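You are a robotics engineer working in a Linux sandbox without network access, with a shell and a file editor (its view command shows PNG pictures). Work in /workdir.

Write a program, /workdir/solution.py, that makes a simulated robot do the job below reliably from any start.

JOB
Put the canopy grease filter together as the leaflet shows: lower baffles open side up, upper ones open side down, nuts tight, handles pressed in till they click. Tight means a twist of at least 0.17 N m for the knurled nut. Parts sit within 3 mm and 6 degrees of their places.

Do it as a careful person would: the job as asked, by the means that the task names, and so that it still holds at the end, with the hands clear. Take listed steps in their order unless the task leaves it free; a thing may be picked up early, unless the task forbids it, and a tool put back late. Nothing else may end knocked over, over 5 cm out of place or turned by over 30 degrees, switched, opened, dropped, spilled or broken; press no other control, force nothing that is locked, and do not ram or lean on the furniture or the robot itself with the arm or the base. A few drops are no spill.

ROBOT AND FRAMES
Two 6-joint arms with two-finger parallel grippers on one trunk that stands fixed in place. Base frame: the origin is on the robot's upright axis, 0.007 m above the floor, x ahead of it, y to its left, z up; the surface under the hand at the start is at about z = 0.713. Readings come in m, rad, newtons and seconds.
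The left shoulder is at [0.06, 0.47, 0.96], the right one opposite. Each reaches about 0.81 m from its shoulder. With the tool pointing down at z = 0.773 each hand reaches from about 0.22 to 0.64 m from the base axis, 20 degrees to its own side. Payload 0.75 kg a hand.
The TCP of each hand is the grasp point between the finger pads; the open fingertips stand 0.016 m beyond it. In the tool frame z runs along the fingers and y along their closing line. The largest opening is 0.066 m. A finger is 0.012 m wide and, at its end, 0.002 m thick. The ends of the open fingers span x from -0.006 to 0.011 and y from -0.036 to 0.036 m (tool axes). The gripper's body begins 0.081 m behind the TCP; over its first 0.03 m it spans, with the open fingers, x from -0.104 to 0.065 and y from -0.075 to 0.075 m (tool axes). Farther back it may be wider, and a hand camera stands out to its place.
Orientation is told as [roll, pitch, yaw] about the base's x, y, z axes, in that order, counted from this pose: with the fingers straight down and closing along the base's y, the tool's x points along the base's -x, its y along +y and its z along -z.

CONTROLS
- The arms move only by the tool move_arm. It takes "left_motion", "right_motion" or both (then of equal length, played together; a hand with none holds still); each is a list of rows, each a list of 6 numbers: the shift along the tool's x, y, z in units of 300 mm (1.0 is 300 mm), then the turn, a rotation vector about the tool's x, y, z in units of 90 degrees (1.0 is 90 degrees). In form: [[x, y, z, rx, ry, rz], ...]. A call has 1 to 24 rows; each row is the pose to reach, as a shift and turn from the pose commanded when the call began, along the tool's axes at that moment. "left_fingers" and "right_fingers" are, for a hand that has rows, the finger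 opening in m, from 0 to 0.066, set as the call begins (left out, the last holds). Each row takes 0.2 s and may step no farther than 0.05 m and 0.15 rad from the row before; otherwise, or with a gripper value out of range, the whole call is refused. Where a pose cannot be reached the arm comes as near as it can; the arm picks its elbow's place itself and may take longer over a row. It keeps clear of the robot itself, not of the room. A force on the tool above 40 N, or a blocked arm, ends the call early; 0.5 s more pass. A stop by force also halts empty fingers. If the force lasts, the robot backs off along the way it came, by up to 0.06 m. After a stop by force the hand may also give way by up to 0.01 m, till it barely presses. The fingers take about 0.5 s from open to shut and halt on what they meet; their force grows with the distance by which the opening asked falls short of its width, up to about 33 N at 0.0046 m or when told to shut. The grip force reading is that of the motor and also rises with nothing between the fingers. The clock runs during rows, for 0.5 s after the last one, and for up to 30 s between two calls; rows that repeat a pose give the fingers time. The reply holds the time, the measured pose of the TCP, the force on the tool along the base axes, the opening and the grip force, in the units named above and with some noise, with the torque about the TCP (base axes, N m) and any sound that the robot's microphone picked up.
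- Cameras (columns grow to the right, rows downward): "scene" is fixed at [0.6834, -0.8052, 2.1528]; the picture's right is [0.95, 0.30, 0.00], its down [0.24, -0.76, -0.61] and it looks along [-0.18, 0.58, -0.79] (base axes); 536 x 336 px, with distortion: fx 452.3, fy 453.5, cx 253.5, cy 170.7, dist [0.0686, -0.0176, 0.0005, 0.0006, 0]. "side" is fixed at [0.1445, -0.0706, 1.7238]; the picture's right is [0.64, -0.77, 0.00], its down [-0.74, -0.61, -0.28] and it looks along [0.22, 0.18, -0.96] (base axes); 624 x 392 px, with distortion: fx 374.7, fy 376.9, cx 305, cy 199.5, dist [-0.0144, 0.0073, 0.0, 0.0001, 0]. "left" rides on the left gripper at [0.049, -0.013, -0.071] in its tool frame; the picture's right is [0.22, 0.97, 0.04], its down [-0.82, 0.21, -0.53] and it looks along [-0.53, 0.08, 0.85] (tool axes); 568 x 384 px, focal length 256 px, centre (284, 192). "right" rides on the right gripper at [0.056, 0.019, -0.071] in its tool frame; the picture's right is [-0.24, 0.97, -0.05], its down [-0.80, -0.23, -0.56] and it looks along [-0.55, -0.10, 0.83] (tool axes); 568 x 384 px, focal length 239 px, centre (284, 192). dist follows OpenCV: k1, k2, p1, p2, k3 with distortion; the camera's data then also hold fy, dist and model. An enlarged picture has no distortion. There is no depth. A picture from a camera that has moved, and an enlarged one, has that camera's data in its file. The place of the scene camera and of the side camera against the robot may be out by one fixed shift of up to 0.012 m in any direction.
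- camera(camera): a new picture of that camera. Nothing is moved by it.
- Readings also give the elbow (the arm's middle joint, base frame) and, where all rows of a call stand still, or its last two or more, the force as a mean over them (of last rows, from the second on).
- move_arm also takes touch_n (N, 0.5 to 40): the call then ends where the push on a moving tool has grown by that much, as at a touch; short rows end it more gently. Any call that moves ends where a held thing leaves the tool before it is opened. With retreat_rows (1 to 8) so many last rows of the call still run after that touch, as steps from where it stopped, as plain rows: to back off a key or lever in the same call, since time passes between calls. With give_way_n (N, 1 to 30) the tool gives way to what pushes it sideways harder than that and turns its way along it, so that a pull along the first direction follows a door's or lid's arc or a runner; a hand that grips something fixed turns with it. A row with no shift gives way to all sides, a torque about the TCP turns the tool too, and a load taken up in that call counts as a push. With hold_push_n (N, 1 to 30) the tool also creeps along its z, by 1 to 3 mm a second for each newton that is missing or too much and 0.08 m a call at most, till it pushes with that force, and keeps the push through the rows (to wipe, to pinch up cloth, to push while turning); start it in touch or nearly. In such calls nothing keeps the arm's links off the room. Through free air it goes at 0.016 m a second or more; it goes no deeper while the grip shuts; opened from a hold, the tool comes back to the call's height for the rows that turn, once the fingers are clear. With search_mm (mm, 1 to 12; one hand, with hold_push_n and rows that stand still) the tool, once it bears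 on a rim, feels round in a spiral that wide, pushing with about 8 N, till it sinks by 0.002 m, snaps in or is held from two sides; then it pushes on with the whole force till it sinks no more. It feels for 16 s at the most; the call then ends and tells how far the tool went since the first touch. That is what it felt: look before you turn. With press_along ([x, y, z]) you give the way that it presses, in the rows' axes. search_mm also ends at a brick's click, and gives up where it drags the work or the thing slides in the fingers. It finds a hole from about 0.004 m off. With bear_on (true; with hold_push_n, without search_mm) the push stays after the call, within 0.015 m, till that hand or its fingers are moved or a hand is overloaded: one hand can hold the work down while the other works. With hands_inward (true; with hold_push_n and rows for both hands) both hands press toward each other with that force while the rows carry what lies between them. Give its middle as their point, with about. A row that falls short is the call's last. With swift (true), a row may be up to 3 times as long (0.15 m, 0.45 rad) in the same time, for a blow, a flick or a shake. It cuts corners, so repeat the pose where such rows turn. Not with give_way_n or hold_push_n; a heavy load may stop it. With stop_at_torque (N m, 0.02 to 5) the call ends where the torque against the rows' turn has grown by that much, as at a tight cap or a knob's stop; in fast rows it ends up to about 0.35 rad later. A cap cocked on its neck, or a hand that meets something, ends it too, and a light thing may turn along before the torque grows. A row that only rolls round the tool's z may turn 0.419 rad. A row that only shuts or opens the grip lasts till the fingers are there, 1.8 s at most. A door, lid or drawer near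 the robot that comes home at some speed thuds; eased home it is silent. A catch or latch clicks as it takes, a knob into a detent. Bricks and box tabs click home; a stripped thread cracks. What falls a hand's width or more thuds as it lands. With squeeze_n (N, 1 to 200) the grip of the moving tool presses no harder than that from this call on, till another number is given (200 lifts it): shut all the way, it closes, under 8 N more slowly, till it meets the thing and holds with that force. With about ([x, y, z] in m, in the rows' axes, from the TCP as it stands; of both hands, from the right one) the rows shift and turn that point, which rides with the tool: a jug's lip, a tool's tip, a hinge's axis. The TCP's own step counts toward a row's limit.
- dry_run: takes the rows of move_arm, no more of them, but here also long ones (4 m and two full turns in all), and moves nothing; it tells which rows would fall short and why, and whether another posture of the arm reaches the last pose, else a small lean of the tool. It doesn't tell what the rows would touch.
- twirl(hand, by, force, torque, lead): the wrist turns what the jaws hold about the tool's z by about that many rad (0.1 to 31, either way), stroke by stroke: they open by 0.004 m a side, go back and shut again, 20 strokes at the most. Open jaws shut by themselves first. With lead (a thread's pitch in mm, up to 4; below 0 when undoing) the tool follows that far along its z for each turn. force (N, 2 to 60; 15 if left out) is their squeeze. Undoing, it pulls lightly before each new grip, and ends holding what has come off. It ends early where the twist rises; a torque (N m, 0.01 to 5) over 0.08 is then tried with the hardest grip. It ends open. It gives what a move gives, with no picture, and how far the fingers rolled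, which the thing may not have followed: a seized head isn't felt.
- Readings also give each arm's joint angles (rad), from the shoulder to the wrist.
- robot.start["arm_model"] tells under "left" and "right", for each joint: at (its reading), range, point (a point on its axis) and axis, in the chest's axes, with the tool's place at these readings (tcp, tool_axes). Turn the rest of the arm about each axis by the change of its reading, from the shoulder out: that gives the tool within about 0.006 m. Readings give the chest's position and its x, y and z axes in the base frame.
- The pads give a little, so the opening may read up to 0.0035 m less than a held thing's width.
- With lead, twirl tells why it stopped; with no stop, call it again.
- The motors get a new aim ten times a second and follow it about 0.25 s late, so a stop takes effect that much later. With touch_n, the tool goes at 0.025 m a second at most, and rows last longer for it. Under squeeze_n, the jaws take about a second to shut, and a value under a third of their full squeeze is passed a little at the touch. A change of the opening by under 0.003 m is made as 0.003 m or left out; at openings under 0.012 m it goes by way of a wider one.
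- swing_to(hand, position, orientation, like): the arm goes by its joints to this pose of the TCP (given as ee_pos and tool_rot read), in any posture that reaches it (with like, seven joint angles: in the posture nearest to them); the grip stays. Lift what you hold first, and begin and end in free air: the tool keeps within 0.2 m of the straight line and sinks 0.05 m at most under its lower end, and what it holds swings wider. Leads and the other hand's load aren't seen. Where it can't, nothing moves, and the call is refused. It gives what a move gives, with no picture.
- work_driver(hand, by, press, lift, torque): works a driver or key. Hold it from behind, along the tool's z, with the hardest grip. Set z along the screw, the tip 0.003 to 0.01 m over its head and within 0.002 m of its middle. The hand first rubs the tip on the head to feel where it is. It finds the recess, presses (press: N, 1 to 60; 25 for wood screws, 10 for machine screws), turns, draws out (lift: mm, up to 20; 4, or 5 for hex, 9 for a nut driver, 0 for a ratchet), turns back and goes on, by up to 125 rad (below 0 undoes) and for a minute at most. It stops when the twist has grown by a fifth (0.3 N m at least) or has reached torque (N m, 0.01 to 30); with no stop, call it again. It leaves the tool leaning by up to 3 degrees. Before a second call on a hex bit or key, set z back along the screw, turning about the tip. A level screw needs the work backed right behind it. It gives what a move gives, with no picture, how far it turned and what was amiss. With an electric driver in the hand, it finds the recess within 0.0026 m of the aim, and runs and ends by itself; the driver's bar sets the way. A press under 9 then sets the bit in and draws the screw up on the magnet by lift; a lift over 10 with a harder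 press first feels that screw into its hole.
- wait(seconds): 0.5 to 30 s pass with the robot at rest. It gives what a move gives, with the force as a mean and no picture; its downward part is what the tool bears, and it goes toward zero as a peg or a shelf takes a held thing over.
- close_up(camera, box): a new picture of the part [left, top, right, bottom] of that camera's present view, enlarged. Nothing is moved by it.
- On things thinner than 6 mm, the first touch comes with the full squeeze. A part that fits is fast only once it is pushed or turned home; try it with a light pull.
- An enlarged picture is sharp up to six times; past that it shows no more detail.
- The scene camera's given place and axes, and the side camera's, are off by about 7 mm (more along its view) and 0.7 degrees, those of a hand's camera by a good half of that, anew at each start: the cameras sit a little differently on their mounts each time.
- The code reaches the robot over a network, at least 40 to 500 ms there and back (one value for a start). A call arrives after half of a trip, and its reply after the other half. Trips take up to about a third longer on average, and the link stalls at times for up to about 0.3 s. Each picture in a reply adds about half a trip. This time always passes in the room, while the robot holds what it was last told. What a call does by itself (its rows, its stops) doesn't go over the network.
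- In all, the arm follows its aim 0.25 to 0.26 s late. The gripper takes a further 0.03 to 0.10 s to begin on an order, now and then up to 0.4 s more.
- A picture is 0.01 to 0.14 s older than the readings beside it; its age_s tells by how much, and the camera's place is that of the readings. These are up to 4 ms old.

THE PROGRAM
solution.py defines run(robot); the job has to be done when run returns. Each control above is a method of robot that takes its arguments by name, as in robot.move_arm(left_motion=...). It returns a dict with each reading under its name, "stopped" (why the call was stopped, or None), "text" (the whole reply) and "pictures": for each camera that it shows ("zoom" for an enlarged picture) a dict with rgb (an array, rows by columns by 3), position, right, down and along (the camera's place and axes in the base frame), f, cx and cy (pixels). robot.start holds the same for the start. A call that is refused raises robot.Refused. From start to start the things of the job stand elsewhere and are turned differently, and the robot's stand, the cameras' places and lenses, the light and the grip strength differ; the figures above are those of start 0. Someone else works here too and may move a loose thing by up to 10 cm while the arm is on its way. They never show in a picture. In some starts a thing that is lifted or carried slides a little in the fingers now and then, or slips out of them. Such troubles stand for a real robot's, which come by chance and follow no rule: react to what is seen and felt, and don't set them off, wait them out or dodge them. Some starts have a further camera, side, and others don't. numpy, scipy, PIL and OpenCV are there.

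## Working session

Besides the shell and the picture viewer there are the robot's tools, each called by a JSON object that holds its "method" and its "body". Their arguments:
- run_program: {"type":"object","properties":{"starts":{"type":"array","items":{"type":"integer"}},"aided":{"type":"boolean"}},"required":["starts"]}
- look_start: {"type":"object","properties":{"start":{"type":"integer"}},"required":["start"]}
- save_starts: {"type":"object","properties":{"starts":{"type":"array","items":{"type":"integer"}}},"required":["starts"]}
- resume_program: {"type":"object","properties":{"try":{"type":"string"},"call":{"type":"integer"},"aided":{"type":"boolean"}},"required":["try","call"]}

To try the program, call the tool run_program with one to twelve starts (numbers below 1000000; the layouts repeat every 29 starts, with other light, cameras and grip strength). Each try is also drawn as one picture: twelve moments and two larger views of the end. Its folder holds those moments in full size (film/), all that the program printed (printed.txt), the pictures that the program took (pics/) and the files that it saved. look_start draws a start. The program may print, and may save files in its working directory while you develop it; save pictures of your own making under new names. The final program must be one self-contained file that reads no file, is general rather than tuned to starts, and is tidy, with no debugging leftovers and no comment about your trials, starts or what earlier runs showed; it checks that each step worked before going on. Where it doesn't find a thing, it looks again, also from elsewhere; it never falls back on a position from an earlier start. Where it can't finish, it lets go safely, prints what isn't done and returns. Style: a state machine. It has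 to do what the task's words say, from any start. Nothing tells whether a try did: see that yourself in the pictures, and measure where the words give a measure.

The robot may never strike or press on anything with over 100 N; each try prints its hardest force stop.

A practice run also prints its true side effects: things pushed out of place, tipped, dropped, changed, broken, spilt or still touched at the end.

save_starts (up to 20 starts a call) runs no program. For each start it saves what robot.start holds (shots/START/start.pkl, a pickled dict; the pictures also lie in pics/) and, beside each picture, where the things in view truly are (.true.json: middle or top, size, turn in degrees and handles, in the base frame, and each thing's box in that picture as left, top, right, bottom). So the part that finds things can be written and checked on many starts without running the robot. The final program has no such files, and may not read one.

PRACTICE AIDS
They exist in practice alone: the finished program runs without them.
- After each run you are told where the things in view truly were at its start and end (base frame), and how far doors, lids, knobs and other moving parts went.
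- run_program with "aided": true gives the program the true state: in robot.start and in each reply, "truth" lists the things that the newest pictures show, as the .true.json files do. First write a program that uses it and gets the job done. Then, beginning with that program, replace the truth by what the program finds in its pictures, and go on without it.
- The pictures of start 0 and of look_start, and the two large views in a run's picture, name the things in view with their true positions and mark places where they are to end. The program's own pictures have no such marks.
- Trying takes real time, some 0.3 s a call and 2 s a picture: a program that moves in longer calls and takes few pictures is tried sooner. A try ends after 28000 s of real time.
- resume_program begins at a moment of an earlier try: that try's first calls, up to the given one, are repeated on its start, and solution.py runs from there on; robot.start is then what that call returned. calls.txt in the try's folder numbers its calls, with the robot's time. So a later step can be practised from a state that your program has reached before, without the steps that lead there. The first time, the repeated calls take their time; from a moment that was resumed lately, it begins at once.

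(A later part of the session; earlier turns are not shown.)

```bash
cd /workdir && cat src/55_table.py src/70_survey.py
```

```text
WORK_LOW, WORK_HIGH, ROUGH_LEVEL = np.array([0.15, -0.47]), np.array([0.8, 0.72]), 0.72
KIT = {"comb": 2, "block": 1, "handle": 2, "strip": 2, "baffle": 9, "nut": 4}
LEAST_LIKENESS = {"comb": 0.5, "block": 0.5, "handle": 0.45, "strip": 0.58, "baffle": 0.6, "nut": 0.64}
STANCES = {"baffle": [np.eye(4), UPSIDE_DOWN],
           "handle": [pose([0, 0, 10 * MM]), pose([0, 0, 5 * MM], rot_x(np.pi / 2)),
                      pose([0, 0, 11 * MM], rot_x(np.pi / 2))]}


def fallen_stances(kind):
    """The ways in which a part may lie on other things."""
    length = 2 * SHAPES[kind].high[0] / MM
    return [resting(kind, roll * DEG, np.arctan2(rise, length), low * MM)
            for roll in (0, 30, -30, 60, -60, 90, -90, 150, -150, 180) for low in range(0, 50, 7)
            for rise in (0, 7, 14, 22, 30, 40, 52, 66) if low + rise / 2 < 50]


class Table:
    """What lies where: the frame, the loose parts, and the fitted parts with their seats in the frame."""

    def __init__(self, frame):
        self.frame, self.level, self.parts, self.fitted = frame, frame.pose[2, 3], [], {}
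        self.wall = pose([0, 0.59, 0])
        self.leaflet = pose([0.58, 0.2, 0], rot_z(-np.pi / 2))
        self.area = None

    @property
    def assembly(self):
        return [self.frame, *self.fitted]

    @property
    def bodies(self):
        return self.assembly + self.parts

    def of_kind(self, kind):
        return [part for part in self.parts if part.kind == kind]

    def missing(self, kind):
        return KIT[kind] - sum(body.kind == kind for body in self.bodies)

    def set_frame(self, place):
        self.frame.pose = pose([*place[:2, 3], self.level], rot_z(heading(place)))
        for part, seat in self.fitted.items():
            part.pose = self.frame.pose @ seat

    def beside_frame(self, points):
        """How far points lie beside the frame, seen from above; below zero over it."""
        return (np.abs(apply(inv(self.frame.pose), points)) - self.frame.shape.high)[..., :2].max(-1)

    def way_round(self, start, end):
        """The corners by which to go round the frame instead of over it."""
        corners = apply(self.frame.pose, np.array([(-1, -1, 0), (1, -1, 0), (1, 1, 0), (-1, 1, 0)]) * (self.frame.shape.high + 0.025))
        ways = [list(way) for count in range(4) for way in itertools.permutations(corners, count)]

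        def cost(way):
            points = np.linspace([start, *way], [*way, end], 30)
            risk = 1 + 8 * (self.beside_frame(points) < 0.012).mean(0)
            return (risk * norm((points[-1] - points[0])[:, :2])).sum()

        return min(ways, key=cost)

    def overlaps(self, body, others, least=6 * MM):
        return any(min(other.distance(body.core).min(), 1 if other is self.frame else body.distance(other.core).min())
                   < (MM if "handle" in (body.kind, other.kind) else least) for other in others)

    def lies_flat(self, part):
        return abs(part.corners[:, 2].min() - self.level) < 2 * MM and np.abs(part.pose[2, :3]).max() > 0.9995

    def near(self, body):
        """The bodies that may hide some of this one."""
        return [other for other in self.bodies if other is not body and other.distance(body.core).min() < 45 * MM]

    def try_out(self, views, body, shift, twist):
        """Fits a body that may lie there, within so many mm and degrees; tells how like it the best views look."""
        best, doubt = best_views(views, body), spread(shift, twist, body.pose[:3, :3])
        if not best:
            return 0
        fit([tinted(view, body.kind) for view in best], [body], [Unknown(body, doubt, body.middle)], self.near(body),
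            (3, 2, 1.2) if np.max(shift) > 1 else (2, 1.2), 6.0)
        return likeness(best, body, self.near(body))

    def lying(self, kind, evidence, views):
        """Parts of a kind that may lie as they were laid out, and how like them the views look."""
        bodies = [Body(kind, place) for stance in STANCES.get(kind, [np.eye(4)])
                  for _, place in evidence.matches(Body(kind, raised(stance, self.level)), 3 * self.missing(kind) + 8)]
        play = (3, [10, 5, 5]) if kind == "handle" else ([3, 3, 0.6], [0.2, 0.2, 2])
        return [(self.try_out(views, body, *play), body, 6 * MM) for body in bodies if not self.overlaps(body, self.bodies)]

    def fallen(self, kind, evidence, views):
        """The same for parts that may lie anyhow."""
        matches = [match for stance in fallen_stances(kind) for match in evidence.matches(Body(kind, raised(stance, self.level)), 2)]
        bodies = []
        for merit, place in sorted(matches, key=lambda match: -match[0]):
            body = Body(kind, place)
            body.merit = merit  #dev
            if (merit > 0.2 and len(bodies) < 24 and self.room(body.middle) > 0
                    and sum(norm(body.middle - other.middle) < 10 * MM for other in bodies) < 8):
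                bodies.append(body)
        found = [(self.try_out(views, body, 3, [10, 5, 5]) - 0.03, body, MM) for body in bodies]
        return [item for item in found if not self.overlaps(item[1], self.assembly, MM)]

    def find(self, views, low, high, anyhow=False, guesses=()):
        """Adds the parts still missing that the views show between these corners, or as guessed."""
        @functools.cache
        def evidence(tint):
            shown = [tinted(view, tint) for view in views]
            return Evidence([unexplained(view, self.bodies) for view in shown] if anyhow and not tint else shown, low, high, self.level)

        for kind in filter(self.missing, KIT):
            edges = evidence(kind if kind == "handle" else None)
            found = [(self.try_out(views, body, [0.3, 0.3, 1], [0.5, 0.7, 0.15]), body, MM) for body in map(copy.copy, guesses) if body.kind == kind]
            if found: print('guesses', np.array([f[0] for f in found]))  #dev
            found += self.lying(kind, edges, views) + (self.fallen(kind, edges, views) if anyhow else [])
            out, missing = [], self.missing(kind)  #dev
            for share, body, least in sorted(found, key=lambda item: -item[0]):
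                if not self.overlaps(body, self.parts, least): out.append('%.2f' % share + ('/%.2f' % body.merit if hasattr(body, 'merit') else ''))  #dev
                if share > LEAST_LIKENESS[kind] and self.missing(kind) and not self.overlaps(body, self.parts, least):
                    self.parts.append(body)
                    if anyhow: print('found', kind, (body.middle - self.level * UP) / MM, round(heading(body.pose) / DEG), body.pose[2, :3])  #dev
            print(kind, *out[:missing], '|', *out[missing:missing + 1])  #dev

    def confirm(self, part, views):
        """Refines where a part lies; tells whether it is there at all."""
        before, others = part.pose, self.near(part)
        doubt = spread([2.5, 2.5, 0.6], [0.3, 0.3, 1.5]) if self.lies_flat(part) else spread([2, 2, 1], [2, 1, 2], part.pose[:3, :3])
        locate([tinted(view, part.kind) for view in views], [part], Unknown(part, doubt, part.middle), others, 500)
        share = likeness(views, part, others)
        if len(views) == 1 or share < .6: print('confirm', part.kind, round(share, 2), step_between(before, part.pose) / SC)  #dev
        if share < 0.45:
            part.pose = before
        return share >= 0.45

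    def follow_frame(self, views):
        """Finds the frame anew, if the views show it."""
        best = best_views(views, self.frame, 4)
        if not best or coverage(best, self.frame.skin).mean() < 0.7:
            return
        results, places = [], [self.frame.pose]
        for place in places:
            self.set_frame(place)
            share, _ = locate(best, self.assembly, Unknown(self.assembly, spread([6, 6, 0.5], [0.1, 0.1, 3])), self.parts)
            results.append((share, self.frame.pose))
            if share < 0.45 and len(places) == 1:
                matches = Evidence(views, WORK_LOW, WORK_HIGH, self.level).matches(Body("frame", pose(self.level * UP)), 4)
                places += [place for _, place in matches]
        share, place = max(results, key=lambda result: result[0])
        print('follow', round(share, 2), step_between(places[0], place) / SC)  #dev
        self.set_frame(place if share > 0.4 else places[0])

    def update(self, views, low, high, guesses):
        """Drops the parts that the views no longer show at their places, and seeks all that are missing."""
        self.follow_frame(views)
        for part in list(self.parts):
            if coverage(views, part.core).min() > 0.6 and not self.confirm(part, best_views(views, part)):
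                self.parts.remove(part)
        self.find(views, low, high, True, guesses)

    def check_face(self, views, baffle):
        """Corrects which way up a baffle lies; tells whether the views show that."""
        reliefs = [relief(view, baffle, self.near(baffle)) for view in best_views(views, baffle, 10)]
        reliefs = [value for value in reliefs if value is not None]
        if reliefs and (np.quantile(reliefs, 0.25) > 0.09) != baffle.upright:
            print('flip', baffle.middle, np.array(reliefs))  #dev
            baffle.pose = baffle.pose @ UPSIDE_DOWN
            doubt = spread([6, 1, 0.5], [0.2, 0.2, 0.5], baffle.pose[:3, :3])
            locate(best_views(views, baffle), [baffle], Unknown(baffle, doubt), self.near(baffle))
        return bool(reliefs)

    def find_bounds(self, views):
        """Finds the foot of the wall on the left and that of the leaflet behind the parts."""
        corners = np.concatenate([body.corners for body in self.bodies])
        line = Body("line", pose(self.level * UP), Shape([box((-205, 205), (0, 0.3), (0, 0.3))], spacing=4 * MM))

        def foot(low, high, way, play):
            for _, place in Evidence(views, low, high, self.level).matches(line, 40):
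                turned = wrap(heading(place) - way, np.pi)
                place = pose(place[:3, 3], rot_z(way + turned))
                x, y, _ = apply(inv(place), corners).T
                if abs(turned) < play and -0.12 < y[np.abs(x) < 0.17].max(initial=-1) < 6 * MM:
                    yield place

        x, y, _ = self.frame.pose[:3, 3]
        self.wall = next(foot((0.15, corners[:, 1].max() - 0.05), (0.9, 0.9), 0, 0.35), pose([0, corners[:, 1].max(), 0]))
        across = heading(self.wall) - np.pi / 2
        self.leaflet = next((place for place in foot((x + 0.12, -0.15), (0.9, 0.6), across, 0.07) if abs(place[1, 3] - y) < 0.13),
                            pose([corners[np.abs(corners[:, 1] - y) < 0.17, 0].max(), y, 0], rot_z(across)))
        corners = np.r_[corners, apply(self.leaflet, [(-0.35, -0.005, 0), (0.35, -0.005, 0)])]
        self.area = cv2.convexHull(np.float32(corners[:, :2]))[:, 0]
        print("bounds", [(v[:2, 3], round(heading(v) / DEG)) for v in (self.wall, self.leaflet)])  #dev

    def room(self, points):
        """How far points stay from the wall, the leaning leaflet and the robot's own base plate."""
        wall = -apply(inv(self.wall), points)[..., 1]
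        local = apply(inv(self.leaflet), points)
        leaflet = np.maximum(np.abs(local[..., 0]) - 0.22, 0.6 * (points[..., 2] - self.level) - 0.8 * local[..., 1])
        plate = np.maximum(points[..., 0] - 0.175, points[..., 2] - 0.86)
        return np.minimum(np.minimum(wall, leaflet), plate)

    def distance(self, points, ignore=()):
        """How far points stay from the room and all things in it, up to 25 mm."""
        result = np.minimum(self.room(points), 25 * MM)
        x, y, z = np.moveaxis(points, -1, 0)
        for body in self.bodies:
            if body not in ignore:
                low, high = body.corners.min(0) - 25 * MM, body.corners.max(0) + 25 * MM
                near = (z < high[2]) & (y > low[1]) & (y < high[1]) & (x > low[0]) & (x < high[0])
                if near.any():
                    result[near] = np.minimum(result[near], body.distance(points[near]))
        return result

    def clearance(self, places, opening, ignore=()):
        """How much room a hand has at each of these poses; it needs more, the farther from its fingertips."""
        points = carried(places, HULL + opening * HULL_OPENING)
        above_table = np.where(HULL_OPENING[:, 1] == 0, points[..., 2] - self.level, 1)
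        return (np.minimum(self.distance(points, ignore), above_table) - 0.04 * (TIP[2] - HULL[:, 2])).min(-1)

    def free_spots(self, part, up, count=40000):
        """Poses at which the part, with this direction of it upright, would lie clear of all else; and by how much."""
        cell, low = 2 * MM, self.area.min(0) - 0.2
        free = np.zeros(((np.ptp(self.area, axis=0) + 0.4) / cell).astype(int)[::-1], np.uint8)
        cv2.fillConvexPoly(free, np.int32((self.area - low) / cell), 1)
        for body in self.bodies:
            if body is not part and body not in part.riders:
                cv2.fillConvexPoly(free, cv2.convexHull(np.int32((body.corners[:, :2] - low) / cell)), 0)
        lying = Body(part.kind, resting(part.kind, np.arctan2(up[1], up[2])))
        spots = np.c_[RANDOM.uniform(self.area.min(0), self.area.max(0), (count, 2)), np.full(count, self.level)]
        places = pose(spots, rot_z(RANDOM.uniform(-np.pi, np.pi, count)))
        distances = cv2.distanceTransform(free, cv2.DIST_L2, 3) * cell
        for points in (lying.corners, lying.skin):
            column, row = np.moveaxis((carried(places, points)[..., :2] - low) / cell, -1, 0).astype(int)
            room = distances[row, column].min(1)
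            places, room = places[room > 5 * MM], room[room > 5 * MM]
        return places @ lying.pose, room


# ---------------------------------------------------------------------------
# Looking round with the hand cameras.
# ---------------------------------------------------------------------------

def grid(low, high, level, spacing):
    x, y = np.meshgrid(*[np.arange(a + spacing / 2, b, spacing) for a, b in zip(low, high)])
    return np.c_[x.ravel(), y.ravel(), np.full(x.size, level)]


class Surveyor:
    def __init__(self, robot):
        self.robot = robot
        self.left, self.right = self.arms = Arm(robot, "left"), Arm(robot, "right")
        self.table = Table(Body("frame", pose([0.4, 0.1, ROUGH_LEVEL])))
        self.views = []
        DEV['bodies'] = lambda: self.table.bodies  #dev

    def park(self, arm):
        place = pose(arm.shoulder + [0.26, 0, 0.04], DOWN)
        if norm(step_between(arm.pose, place)[:3]) > 0.03:
            arm.move(*self.route(arm, place))

    def route(self, arm, place):
        """Poses that lead up, over everything and down to this one, with the load kept low."""
        table, load = self.table, [arm.load, *arm.load.riders] if arm.load else []
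        skin = np.concatenate([[TIP], *(apply(inv(arm.pose), part.skin) for part in load)])
        highest = max(body.corners[:, 2].max() for body in table.bodies if body not in load)
        options = []
        for attempt in range(-3 if load else 0, 40):
            height = highest + 15 * MM + 11 * MM * min(attempt, 0)
            start, end = (raised(p, max(0, height - apply(p, skin)[:, 2].min())) for p in (arm.pose, place))
            middle = arm.forward(np.array(arm.path([start, end])[len(arm.path([start])):]))
            detour = RANDOM.normal(size=3) * (0.02 + 0.002 * attempt)
            via = [shifted(middle[len(middle) * k // 3], [*detour[:2], abs(detour[2]) / 2]) for k in (1, 2) if attempt > 0]
            if load and arm.load.kind == "nut" and table.fitted and attempt <= 0:
                corners = table.way_round(start[:3, 3], end[:3, 3])
                via = [pose([*corner[:2], start[2, 3]], middle[len(middle) * (k + 1) // (len(corners) + 1), :3, :3])
                       for k, corner in enumerate(corners)]
            places = arm.forward(np.array(arm.path([start, *via, end], 0.015)[len(arm.path([start], 0.015)) - 1:]))
            points = carried(places, skin)
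            room = np.minimum(table.distance(points, load), points[..., 2] - table.level).min(1)
            room = np.minimum(room, table.clearance(places, arm.opening, load))
            options.append((room.min(), [start, *via, end, place]))
            if room.min() > (13 * MM if attempt < 0 else min(10 * MM, room[0] - MM, room[-1] - MM)):
                return options[-1][1]
        print('route', round(max(o[0] for o in options) / MM), room[[0, -1]] / MM)  #dev
        return max(options, key=lambda option: option[0])[1]

    def look_at(self, points, weights=1.0, arms=None, roll=None, lean=None, heights=(0.11, 0.22), earlier=()):
        """Takes a picture from the safe pose that shows the points best, and otherwise than the earlier views."""
        options, count = [], 900
        for arm in arms or self.arms:
            places = np.tile(np.eye(4), (count, 1, 1))
            spots = RANDOM.choice(points, count, p=None if np.isscalar(weights) else weights / weights.sum())
            places[:, :3, 3] = spots + RANDOM.uniform(-0.17, 0.17, (count, 3))
            places[:, 2, 3] = self.table.level + RANDOM.uniform(*heights, count)
            rolls = RANDOM.uniform(-2.8, 2.8, count) if roll is None else RANDOM.normal(roll, 0.15, count)
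            scatter = RANDOM.normal(size=(count, 3)) * [0.22, 0.22, 0]
            outward = np.angle((places[:, :3, 3] - arm.shoulder) @ [1, 1j, 0])
            places[:, :3, :3] = (Rotation.from_rotvec(np.outer(outward, UP))
                                 * Rotation.from_rotvec(scatter + (0 if lean is None else lean))
                                 * Rotation.from_rotvec(np.outer(rolls, UP))).as_matrix() @ DOWN
            safe = arm.leeway(places) > 0.1
            safe[safe] = self.table.room(carried(places[safe], HULL + WIDE_OPEN * HULL_OPENING)).min(1) > 0.03
            if not safe.any():
                continue
            places, cameras = places[safe], places[safe] @ arm.mount
            seen = arm.lens.shows(arm.lens.project(apply(arm.told_mount, carried(np.linalg.inv(cameras), points))), 10)
            worth = (seen * weights * sharpness(cameras[:, None], arm.lens.focal, points)).sum(1)
            worth *= 1 - 0.05 * np.abs(arm.inverse(places) - arm.joints).max(1) - 0.6 * (lean is not None) * norm(scatter[safe])
            for view in earlier:
                worth *= 1 - 0.4 * np.exp(-(norm(cameras[:, :3, 3] - view.pose[:3, 3]) / 0.1) ** 2)
            options.append((worth.max(), arm, places[worth.argmax()]))
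        if not options:
            raise Trouble("no hand can see that place")
        _, arm, place = max(options, key=lambda option: option[0])
        self.travel(arm, place, fingers=WIDE_OPEN)
        return arm.look()

    def travel(self, arm, place, **options):
        self.park(self.right if arm is self.left else self.left)
        arm.move(*self.route(arm, place), rest=1, **options)

    def find_frame(self):
        """Finds the frame roughly, in the scene camera's picture or else in a hand camera's."""
        for arm in self.arms[::-1]:
            self.park(arm)
        frame, scene = self.table.frame, View(self.robot.start["pictures"]["scene"])
        for attempt in range(10):
            spot = frame.pose[:3, 3] + RANDOM.normal(size=3) * [0.03, 0.1, 0] * (attempt > 0)
            if attempt % 3:
                view = self.look_at(grid(spot[:2] - 0.15, spot[:2] + 0.15, ROUGH_LEVEL, 0.06), heights=(0.18, 0.26))
            else:
                zoom = norm(spot - scene.pose[:3, 3]) / scene.focal / (1.7 * MM)
                view = close_up(self.robot, "scene", scene.size, scene.project(spot), max(zoom, 1))
            for _, place in Evidence([view], WORK_LOW, WORK_HIGH, ROUGH_LEVEL).matches(Body("frame", pose(ROUGH_LEVEL * UP)), 4):
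                body = Body("frame", place)
                share, count = locate([view], [body], Unknown(body, spread(12, [2, 2, 3])))
                print("frame", attempt, round(share, 2), count)  #dev
                if share > 0.52 and count > 200:
                    frame.pose = pose(view.on_level(view.project(body.pose[:3, 3]), ROUGH_LEVEL),
                                      rot_z(wrap(heading(body.pose), np.pi)))
                    return
        raise Trouble("the frame is not in sight")

    def calibrate(self):
        """Finds each camera's mount and each arm's joint offsets from views of the frame."""
        frame, views = self.table.frame, []
        calibration = Calibration(self.arms, frame)
        rim = np.array([(x, y, 20) for x in (-90, 90) for y in (-130, -45, 45, 130)]) * MM
        postures = [(0, 0, 0), (-1, 0.3, -0.1), (-1.8, -0.2, -0.3), (-0.4, -0.3, -0.4), (0.8, 0.3, -0.3), (1.8, -0.2, 0)]
        for arm in self.arms:
            mounted, good = False, 0
            for roll, *lean in postures * 3:
                view = self.look_at(apply(frame.pose, rim), arms=[arm], roll=roll, lean=np.r_[lean, 0], heights=(0.11, 0.17))
                if not mounted:
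                    mounted = arm.find_mount()
                    view.free = arm.unmasked(view, arm.opening)
                if mounted and calibration.take_in(view):
                    views.append(view)
                    good += 1
                    if good == len(postures):
                        break
            if good < 4:
                raise Trouble(f"the {arm.name} hand's camera could not be calibrated")
        calibration = Calibration(self.arms, frame)
        for view in views:
            calibration.take_in(view)
        for view in views:
            view.pose = view.arm.forward(view.readings + view.arm.offsets) @ view.arm.mount
        self.table.level, self.views = frame.pose[2, 3], views
        print('offsets', self.left.offsets / DEG, self.right.offsets / DEG, frame.pose[:3, 3] / MM)  #dev

    def sweep(self, views, points, arms, most, times=1):
        """Adds views till the points have been seen well, or no more of them can be."""
        for _ in range(most):
            cover = coverage(views, points)
            if (cover < times).mean() < 0.03:
                break
            views.append(self.look_at(points, np.exp(-1.5 * cover), arms, earlier=views))

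    def check_faces(self, views):
        """Makes sure which way up the loose baffles lie, from more views if that doesn't tally with the leaflet."""
        table = self.table
        for attempt in range(4):
            unsure = [baffle for baffle in table.of_kind("baffle") if not table.check_face(views, baffle)]
            if attempt == 3 or sum(body.kind == "baffle" and body.upright for body in table.bodies) == len(STEPS[0].seats):
                return
            views += [self.look_at(baffle.core, earlier=views) for baffle in unsure or table.of_kind("baffle")]

    def survey(self):
        """Looks over the table till the whole kit is found."""
        table = self.table
        points = grid(WORK_LOW + 0.04, WORK_HIGH - [0.08, 0.04], table.level, 0.035)
        self.sweep(self.views, points[points[:, 1] < 0], [self.right], 7)
        self.sweep(self.views, points[points[:, 1] > 0], [self.left], 7)
        for attempt in range(6):
            table.find(self.views, WORK_LOW, WORK_HIGH, anyhow=attempt > 2)
            if not any(map(table.missing, KIT)):
                break
            self.sweep(self.views, points[table.room(points) > 0], self.arms, 4, 2 + attempt)
        table.find_bounds(self.views)
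        self.check_faces(self.views)
```

```bash
cd /workdir && cat src/60_arm.py src/80_handle.py
```

```text
# ---------------------------------------------------------------------------
# The arms. Poses are those of the true tool: the joint readings corrected by
# offsets that are found from pictures at the start.
# ---------------------------------------------------------------------------

UPPER_ARM, ELBOW_SET, FOREARM, HAND = np.hypot(0.3, 0.06), np.arctan2(0.06, 0.3), 0.3, 0.1997
FLANGE = np.array([[0, 0, 1.0], [0, 1, 0], [-1, 0, 0]])
DOWN = np.diag([-1.0, 1.0, -1.0])
TIP = np.array([3.5, 0, 16]) * MM
JOINT_LOW = np.array([-2.0, -1.2, 0.36, -2.0, 0.15, -2.98])
JOINT_HIGH = np.array([2.0, 1.23, 2.9, 2.0, 2.15, 2.98])
WIDE_OPEN = 66 * MM
BEARING = 9


class Trouble(Exception):
    """A step did not work; the state machine decides how to go on."""


def hand_points():
    """Points on the surface of the shut hand, and for each the way it goes as the fingers open."""
    points = []
    for z in (16, 13, 9, 4, -2, -9, -17, -26, -37, -50, -65):
        x0, x1, inner, outer = (np.interp(-z, -np.array(FINGER)[:, 0], column) for column in np.array(FINGER).T[1:])
        section = [(x, outer) for x in np.linspace(x0, x1, 3 if z > 5 else 5)] + [(x0, inner), (x1, inner)] * (z < 10)
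        points += [(x, side * y, z, side) for x, y in section for side in SIDES]
    points += [(x, y, -81, 0) for x in (-45, -20, 5, 30) for y in (-75, -50, 50, 75)]
    points += [(x, y, z, 0) for y in (-25, 0, 25) for x, z in ((-60, -81), (-82, -83), (-104, -85), (-125, -135))]
    points += [(x, y, z, 0) for y in (-35, 0, 35) for x, z in ((40, -72), (68, -60), (75, -90))]
    points += [(x, side * y, z, 0) for side in SIDES for x in (-45, 32) for y, z in ((75, -111), (50, -215))]
    points = np.array(points)
    return points[:, :3] * MM, np.outer(points[:, 3], [0, 0.5, 0])


HULL, HULL_OPENING = hand_points()


class Arm:
    def __init__(self, robot, name):
        self.robot, self.name = robot, name
        self.shoulder = np.array([0.06, 0.47 if name == "left" else -0.47, 0.96])
        self.offsets, self.sounds = np.zeros(6), []
        self.load = self.grasp = None
        self.read(robot.start)
        self.rebase()
        self.lens = View(robot.start["pictures"][name])
        self.lens.pose = self.told_mount = self.mount = inv(self.pose) @ self.lens.pose
        self.masks = {}

    def forward(self, joints):
        waist, shoulder, elbow, a, b, c = np.transpose(joints)
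        rotation = rot_z(waist) @ rot_y(shoulder + elbow - np.pi / 2)
        wrist = (self.shoulder + UPPER_ARM * (rot_z(waist) @ rot_y(shoulder + ELBOW_SET))[..., 2]
                 + FOREARM * rotation[..., 0])
        rotation = rotation @ rot_x(a) @ rot_y(b) @ rot_x(c) @ FLANGE
        return pose(wrist + HAND * rotation[..., 2], rotation)

    def inverse(self, places):
        """Joint angles for one pose or many; beyond reach the arm is stretched toward it."""
        wrist = places[..., :3, 3] - HAND * places[..., :3, 2] - self.shoulder
        waist = np.arctan2(wrist[..., 1], wrist[..., 0])
        span = np.clip(norm(wrist), 0.05, UPPER_ARM + FOREARM - 1e-9)
        shoulder = (np.arctan2(norm(wrist[..., :2]), wrist[..., 2]) - ELBOW_SET
                    - np.arccos((UPPER_ARM ** 2 + span ** 2 - FOREARM ** 2) / (2 * UPPER_ARM * span)))
        elbow = ELBOW_SET + np.arccos((span ** 2 - UPPER_ARM ** 2 - FOREARM ** 2) / (2 * UPPER_ARM * FOREARM))
        m = (rot_z(waist) @ rot_y(shoulder + elbow - np.pi / 2)).swapaxes(-1, -2) @ places[..., :3, :3] @ FLANGE.T
        return np.stack([waist, shoulder, elbow, np.arctan2(m[..., 1, 0], -m[..., 2, 0]),
                         np.arccos(np.clip(m[..., 0, 0], -1, 1)), np.arctan2(m[..., 0, 1], m[..., 0, 2])], -1)

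    def leeway(self, places):
        """How far (rad) the joint nearest to its limit stays from it; below zero out of reach."""
        joints = self.inverse(places)
        return np.minimum(joints - JOINT_LOW, JOINT_HIGH - joints).min(-1)

    def jacobian(self, joints):
        here = self.forward(joints)
        return np.array([step_between(here, self.forward(joints + 1e-4 * axis)) for axis in np.eye(6)]).T / 1e-4

    def read(self, reply):
        rotation = Rotation.from_euler("xyz", reply[self.name + "_tool_rot"]).as_matrix() @ DOWN
        self.note(pose(reply[self.name + "_ee_pos"], rotation))
        self.opening = reply[self.name + "_grip_width"]
        self.push, self.twist = reply[self.name + "_ft_force"][2], reply[self.name + "_wrist_torque"][2]
        self.sounds += [str(reply["heard"])] if reply.get("heard") else []
        self.reply = reply  #dev

    def note(self, told):
        self.readings = self.inverse(told)
        if self.load:
            self.load.move_to(self.pose @ inv(self.grasp))

    @property
    def joints(self):
        return self.readings + self.offsets

    @property
    def pose(self):
        return self.forward(self.joints)

    @property
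    def tip(self):
        return apply(self.pose, TIP)

    def line(self, start, end, pace):
        """Joint angles row by row: the tool goes straight, turns as its joints allow, and keeps a load level."""
        first, last = self.forward(start), self.forward(end)
        points = apply(inv(self.grasp), self.load.shape.corners) if self.load else [TIP]
        count = int(norm(apply(last, points) - apply(first, points)).max() / pace) + 1
        for _ in range(3):
            share = np.linspace(0, 1, count + 1)[:, None]
            even = start + share * (end - start)
            rotations = self.forward(even)[:, :3, :3]
            if self.load:
                up = unit(first[2, :3] + share * (last[2, :3] - first[2, :3]))
                rotations = turn(cross((rotations @ up[..., None])[..., 0], UP)) @ rotations
            path = self.inverse(pose(first[:3, 3] + share * (last[:3, 3] - first[:3, 3]), rotations))
            path = np.clip(even + wrap(path - even), np.minimum(JOINT_LOW, start), np.maximum(JOINT_HIGH, start))
            steepest = norm(turn_vector(rotations[1:] @ rotations[:-1].swapaxes(1, 2))).max() / 0.13
            if steepest < 1:
                break
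            count = int(count * steepest) + 1
        return list(path[1:])

    def path(self, targets, pace=0.04):
        path = [self.sought + self.offsets]
        for target in targets:
            path += self.line(path[-1], np.clip(self.inverse(target), JOINT_LOW, JOINT_HIGH), pace)
        return path

    def slack(self, joints):
        """How far each joint sags, and how far to either side of that friction holds it."""
        reach = norm((self.forward(joints)[:3, 3] - self.shoulder)[:2])
        return np.array([[0, 64 * reach - 16, 0, 0, 0, 0], [2.5, 3 + 33 * reach, 5, 2.5, 2.5, 3]]) / 1000

    def aim(self, joints):
        """The pose to command so that the joints come to rest at these angles."""
        sag, play = self.slack(joints)
        return self.forward(joints - self.offsets - sag + self.trend * play)

    def rebase(self):
        """Takes note that the commanded pose is the measured one, as it is after a stop."""
        sag, play = self.slack(self.joints)
        self.sought, self.trend = self.readings, np.clip(sag / play, -1, 1)

    def send(self, steps, **options):
        """Makes one call; tells why it was stopped, if it was."""
        rows = (np.array(steps) / np.repeat([0.3, np.pi / 2], 3)).tolist()
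        reply = self.robot.move_arm(**{self.name + "_motion": rows}, **options)
        self.read(reply)
        if reply["stopped"]:
            self.rebase()
            if "left the tool" in reply["stopped"] and self.load:
                kind, self.load = self.load.kind, None
                raise Trouble(f"the {kind} has slipped out of the fingers")
        return reply["stopped"]

    def move(self, *targets, pace=0.04, rest=0, fingers=None, **options):
        """Goes through the poses in straight lines, by so many metres a row."""
        path = self.path(targets, pace)
        path += path[-1:] * rest
        aims = [self.aim(path[0])]
        for before, joints in zip(path, path[1:]):
            self.trend = np.clip(self.trend + (joints - before) / 0.0015, -1, 1)
            step = step_between(aims[-1], self.aim(joints))
            count = int(max(norm(step[:3]) / 0.049, norm(step[3:]) / 0.148)) + 1
            aims += [stepped(aims[-1], step * (k + 1) / count) for k in range(count)]
        if fingers is not None:
            options[self.name + "_fingers"] = float(np.clip(fingers, 0, WIDE_OPEN))
        for k in range(0, len(aims) - 1, 24):
            stopped = self.send([step_between(np.eye(4), inv(aims[k]) @ aim) for aim in aims[k + 1:k + 25]], **options)
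            if stopped:
                raise Trouble(f"the {self.name} arm {stopped}")
        self.sought = path[-1] - self.offsets

    def roll(self, angle, pace=0.4, **options):
        """Turns the tool about its own axis, by so many rad a row; tells whether that was stopped."""
        calls = int(abs(angle) / pace / 24) + 1
        step = angle / calls * np.eye(6)[5]
        for _ in range(calls):
            self.sought = self.sought + step
            if self.send(np.linspace(0, step, int(abs(step[5]) / pace) + 2)[1:], **options):
                return True
        return False

    def rise(self, height, way=UP, **options):
        target = shifted(self.pose, height * way)
        self.move(target, pace=0.01, rest=1, **options)
        self.settle(target, (8, 5), tries=3)

    def miss(self, target, points):
        """By how much the worst of some points of the tool is off: sideways, and in height."""
        error = apply(self.pose, points) - apply(target, points)
        return np.array([norm(error[:, :2]).max(), abs(error[:, 2].mean())])

    def catch_up(self, gain):
        """Lets the next move make up for this share of what the joints are off by."""
        self.sought = self.sought + gain * (self.readings - self.sought)

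    def settle(self, target, within, points=(TIP,), tries=6):
        """Corrects till the points are within so many mm of their places, sideways and in height."""
        for attempt in range(tries):
            DEV['settle'] = (attempt, self.miss(target, points) / MM)  #dev
            if (self.miss(target, points) < np.multiply(within, MM) * (1 + 0.1 * attempt)).all() or self.push > BEARING:
                return
            self.catch_up(max(0.85 / (1 + 0.6 * attempt), 0.35))
            self.move(target, rest=1)

    def dipped(self, places, depth):
        """The poses so much lower by a turn of the shoulder alone, which bears down without skidding."""
        joints = self.inverse(places)
        joints[..., 1] += depth / norm((places[..., :3, 3] - self.shoulder)[..., :2])
        return self.forward(joints)

    def touch_down(self, place, depth):
        """Comes down exactly onto this pose, and bears on it as if to go so much deeper."""
        shoulder = np.arange(6) == 1
        for gain, shoulder_gain in ((0.8, 0), (0.5, 0), (0.35, 1)):
            self.move(self.dipped(place, -5.5 * MM), pace=0.006, rest=1)
            DEV['settle'] = (self.readings - self.sought) * 1000  #dev
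            self.catch_up(np.where(shoulder, shoulder_gain, gain))
        self.move(self.dipped(place, depth), pace=0.003, rest=1)

    def unmasked(self, view, opening):
        """The pixels of one of this hand's views that the fingers leave free."""
        key = (round(opening / MM), view.focal, *view.centre, self.mount.round(3).tobytes())
        if key not in self.masks:
            grid = np.stack(np.meshgrid(*[np.arange(1.5, n, 4) for n in view.size]), -1)
            rays = np.c_[((grid - view.centre) / view.focal).reshape(-1, 2), np.ones(grid.size // 2)]
            hidden = finger_shape(opening, FINGER).hides(apply(self.mount, 0.3 * rays), self.mount[:3, 3])
            hidden = cv2.resize(np.float32(hidden.reshape(grid.shape[:2])), tuple(view.size))
            self.masks = dict([*self.masks.items()][-10:])
            self.masks[key] = cv2.erode(np.uint8(hidden < 0.2), np.ones((5, 5), np.uint8))
        return self.masks[key]

    def look(self, point=None, zoom=1.0):
        """A new picture from this hand's camera, enlarged round a point."""
        middle = self.lens.size / 2 if point is None else self.lens.project(
            apply(self.told_mount @ inv(self.pose @ self.mount), point))
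        view = close_up(self.robot, self.name, self.lens.size, middle, zoom)
        self.note(view.pose @ inv(self.told_mount))
        view.pose, view.free = self.pose @ self.mount, self.unmasked(view, self.opening)
        view.arm, view.readings = self, self.readings
        return view

    def find_mount(self):
        """Finds where the camera sits from its picture of the open fingers; tells whether that worked."""
        views = [self.look(), self.look(self.tip, 2.0)]
        fingers = [Body("fingers", np.eye(4), finger_shape(self.opening, FINGER[:2]))]
        for view in views:
            view.pose, view.free = self.told_mount, np.ones_like(view.free)
        share, _ = locate(views, fingers, Unknown(views, spread(6, 0.35)), tries=6000, keep=3)
        if share < 0.66:
            print(self.name, "mount", share)  #dev
            return False
        self.mount = views[0].pose
        self.lens.free = self.unmasked(self.lens, WIDE_OPEN)
        return True


def close_up(robot, camera, size, middle, zoom):
    half = size / zoom / 2
    middle = np.clip(middle, half, size - half)
    corners = [int(round(x)) for x in (*(middle - half), *(middle + half))]
    return View(robot.close_up(camera=camera, box=corners)["pictures"]["zoom"])


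class Calibration:
    """Kalman filter over the frame's pose, both arms' joint offsets and their cameras' mounts."""

    def __init__(self, arms, frame):
        self.arms, self.frame = arms, frame
        joints = np.diag((np.array([0.7, 0.7, 0.7, 2.5, 1.5, 3.0]) * DEG) ** 2)
        self.covariance = block_diag(spread([15, 15, 10], [0.02, 0.02, 2]), *[joints, spread(0.3, 0.3)] * 2)

    def take_in(self, view):
        """Learns from one hand camera's view of the frame, if that shows it well."""
        arm = view.arm
        tool = arm.forward(view.readings + arm.offsets)
        view.pose = tool @ arm.mount
        first = 6 + 12 * self.arms.index(arm)
        slopes = np.zeros((6, 30))
        slopes[:, :6] = -lever(tool[:3, 3] - self.frame.pose[:3, 3])
        slopes[:, first:first + 6] = arm.jacobian(view.readings + arm.offsets)
        slopes[:, first + 6:first + 12] = np.kron(np.eye(2), tool[:3, :3]) @ lever(-TIP)
        unknown = Unknown(view, slopes @ self.covariance @ slopes.T + spread(0.6, 0.2), tool[:3, 3])
        share, count = locate([view], [self.frame], unknown)
        if share < .65: print(arm.name, "cal", round(share, 2), count, unknown.total / SC)  #dev
        if share < 0.55 or count < 200:
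            return False
        gain = self.covariance @ slopes.T @ np.linalg.inv(unknown.prior)
        self.covariance = self.covariance - gain @ (unknown.prior - unknown.covariance) @ gain.T
        steps = (gain @ unknown.total).reshape(5, 6)
        self.frame.pose = stepped(self.frame.pose, steps[0])
        for arm, offsets, mount in zip(self.arms, steps[1::2], steps[2::2]):
            arm.offsets = arm.offsets + offsets
            arm.mount = stepped(pose(TIP), mount) @ pose(-TIP) @ arm.mount
        return True


# ---------------------------------------------------------------------------
# Handling one part: taking it and putting it down.
# ---------------------------------------------------------------------------

class Handler(Planner):
    def hover(self, arm, place):
        """Looks at what the fingers would take at this pose, from just over it."""
        self.travel(arm, raised(place, 45 * MM * place[2, 2] ** 2), fingers=WIDE_OPEN)
        DEV['tag'] = 'pick'  #dev
        return arm.look()

    def grip(self, arm, part, grasp):
        width = width_in(part, grasp)
        place = part.pose @ grasp
        room = self.table.clearance(place, width, self.with_riders(part))
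        gap = np.clip(room / 2, 1.5 * MM, min(6 * MM, (WIDE_OPEN - width) / 2))
        above = raised(place, part.top_near(apply(place, TIP)) - apply(place, TIP)[2] + 8 * MM)
        arm.move(above, pace=0.012, rest=1, fingers=width + 2 * gap)
        arm.settle(above, (min(gap / MM / 2, 1 if part.kind == "nut" else 2), 3))
        a = DEV['settle']  #dev
        arm.move(place, pace=0.006, rest=1)
        arm.settle(place, (1 if part.kind in ("nut", "handle") else 3, 1), tries=3)
        arm.move(rest=1, fingers=0)
        print('take', arm.name, part.kind, 'room', round(room / MM, 1), a, DEV['settle'], 'w', arm.opening / MM, arm.push, step_between(place, arm.pose) / SC)  #dev
        if not -4.5 * MM < arm.opening - width < 2.5 * MM:
            arm.move(rest=1, fingers=arm.opening + 2 * gap)
            raise Trouble(f"the {part.kind} is not between the fingers")
        across = place[:3, 1]
        arm.grasp = inv(shifted(part.pose, across * (across @ (arm.tip - apply(place, TIP))))) @ arm.pose

    def take(self, arm, part, grasp):
        if not self.table.confirm(part, [self.hover(arm, part.pose @ grasp)]):
            raise Trouble(f"the {part.kind} is not where it was")
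        self.grip(arm, part, grasp)
        part.riders = {rider: inv(part.pose) @ rider.pose for rider in self.with_riders(part)[1:]}
        arm.load, arm.sounds = part, []

    def lift(self, arm):
        arm.rise(25 * MM)
        self.check_load(arm, arm.look())

    def find_load(self, arm, view):
        """Finds how the part sits in the fingers: as before, unless the view clearly shows that it slid."""
        part, before, results = arm.load, arm.grasp, []
        views = list(dict.fromkeys([view, tinted(view, part.kind)]))
        for handicap, shift, twist, enough in ((0, [1, 0.3, 0.4], [0.5, 0.4, 0.3], 0.85), (0.06, [3, 0.4, 2.5], [3, 4, 1], 0.55),
                                               (0.12, [10, 0.6, 4], [5, 12, 2], 0)):
            part.pose = arm.pose @ inv(before)
            doubt = spread(shift, np.multiply(twist, 0.3 if part.kind in ("nut", "handle") else 1), arm.pose[:3, :3])
            share, _ = locate(views, [part], Unknown(part, doubt, arm.tip), part.riders, 300 * shift[0] + 200)
            results.append((share - handicap, part.pose))
            if share > enough:
                break
        share, place = max(results, key=lambda result: result[0])
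        part.move_to(place if share > 0.35 else arm.pose @ inv(before))
        arm.grasp = inv(part.pose) @ arm.pose
        print('load', np.array([r[0] for r in results]), _, step_between(np.eye(4), before @ inv(arm.grasp)) / SC)  #dev
        return share > 0.25

    def check_load(self, arm, view):
        if not self.find_load(arm, view):
            raise Trouble(f"the {arm.load.kind} does not show in the fingers")

    def let_go(self, arm):
        arm.load = None
        arm.move(rest=2, fingers=max(arm.opening + 10 * MM, 20 * MM))
        arm.rise(35 * MM, -arm.pose[:3, 2])

    def put_down(self, arm, spot):
        part = arm.load
        self.travel(arm, raised(spot @ arm.grasp, 14 * MM))
        DEV['tag'] = 'put'  #dev
        self.find_load(arm, arm.look())
        arm.settle(raised(spot @ arm.grasp, 12 * MM), (3, 2.5))
        arm.move(spot @ arm.grasp, pace=0.005, rest=1)
        arm.settle(spot @ arm.grasp, (5, 2), tries=1)
        part.move_to(pose([*part.pose[:2, 3], spot[2, 3]], spot[:3, :3]))
        self.let_go(arm)

    def unload(self, arm):
        """Lowers the load onto whatever is under it and lets go."""
        drops = np.arange(0, 0.3, 2 * MM)
        points = arm.load.skin - drops[:, None, None] * UP
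        room = np.minimum(self.table.distance(points, [arm.load, *arm.load.riders]), points[..., 2] - self.table.level)
        arm.load = None
        arm.move(raised(arm.pose, -drops[(room.min(1) < 2 * MM).argmax()]), pace=0.006, rest=1)
        self.let_go(arm)
```

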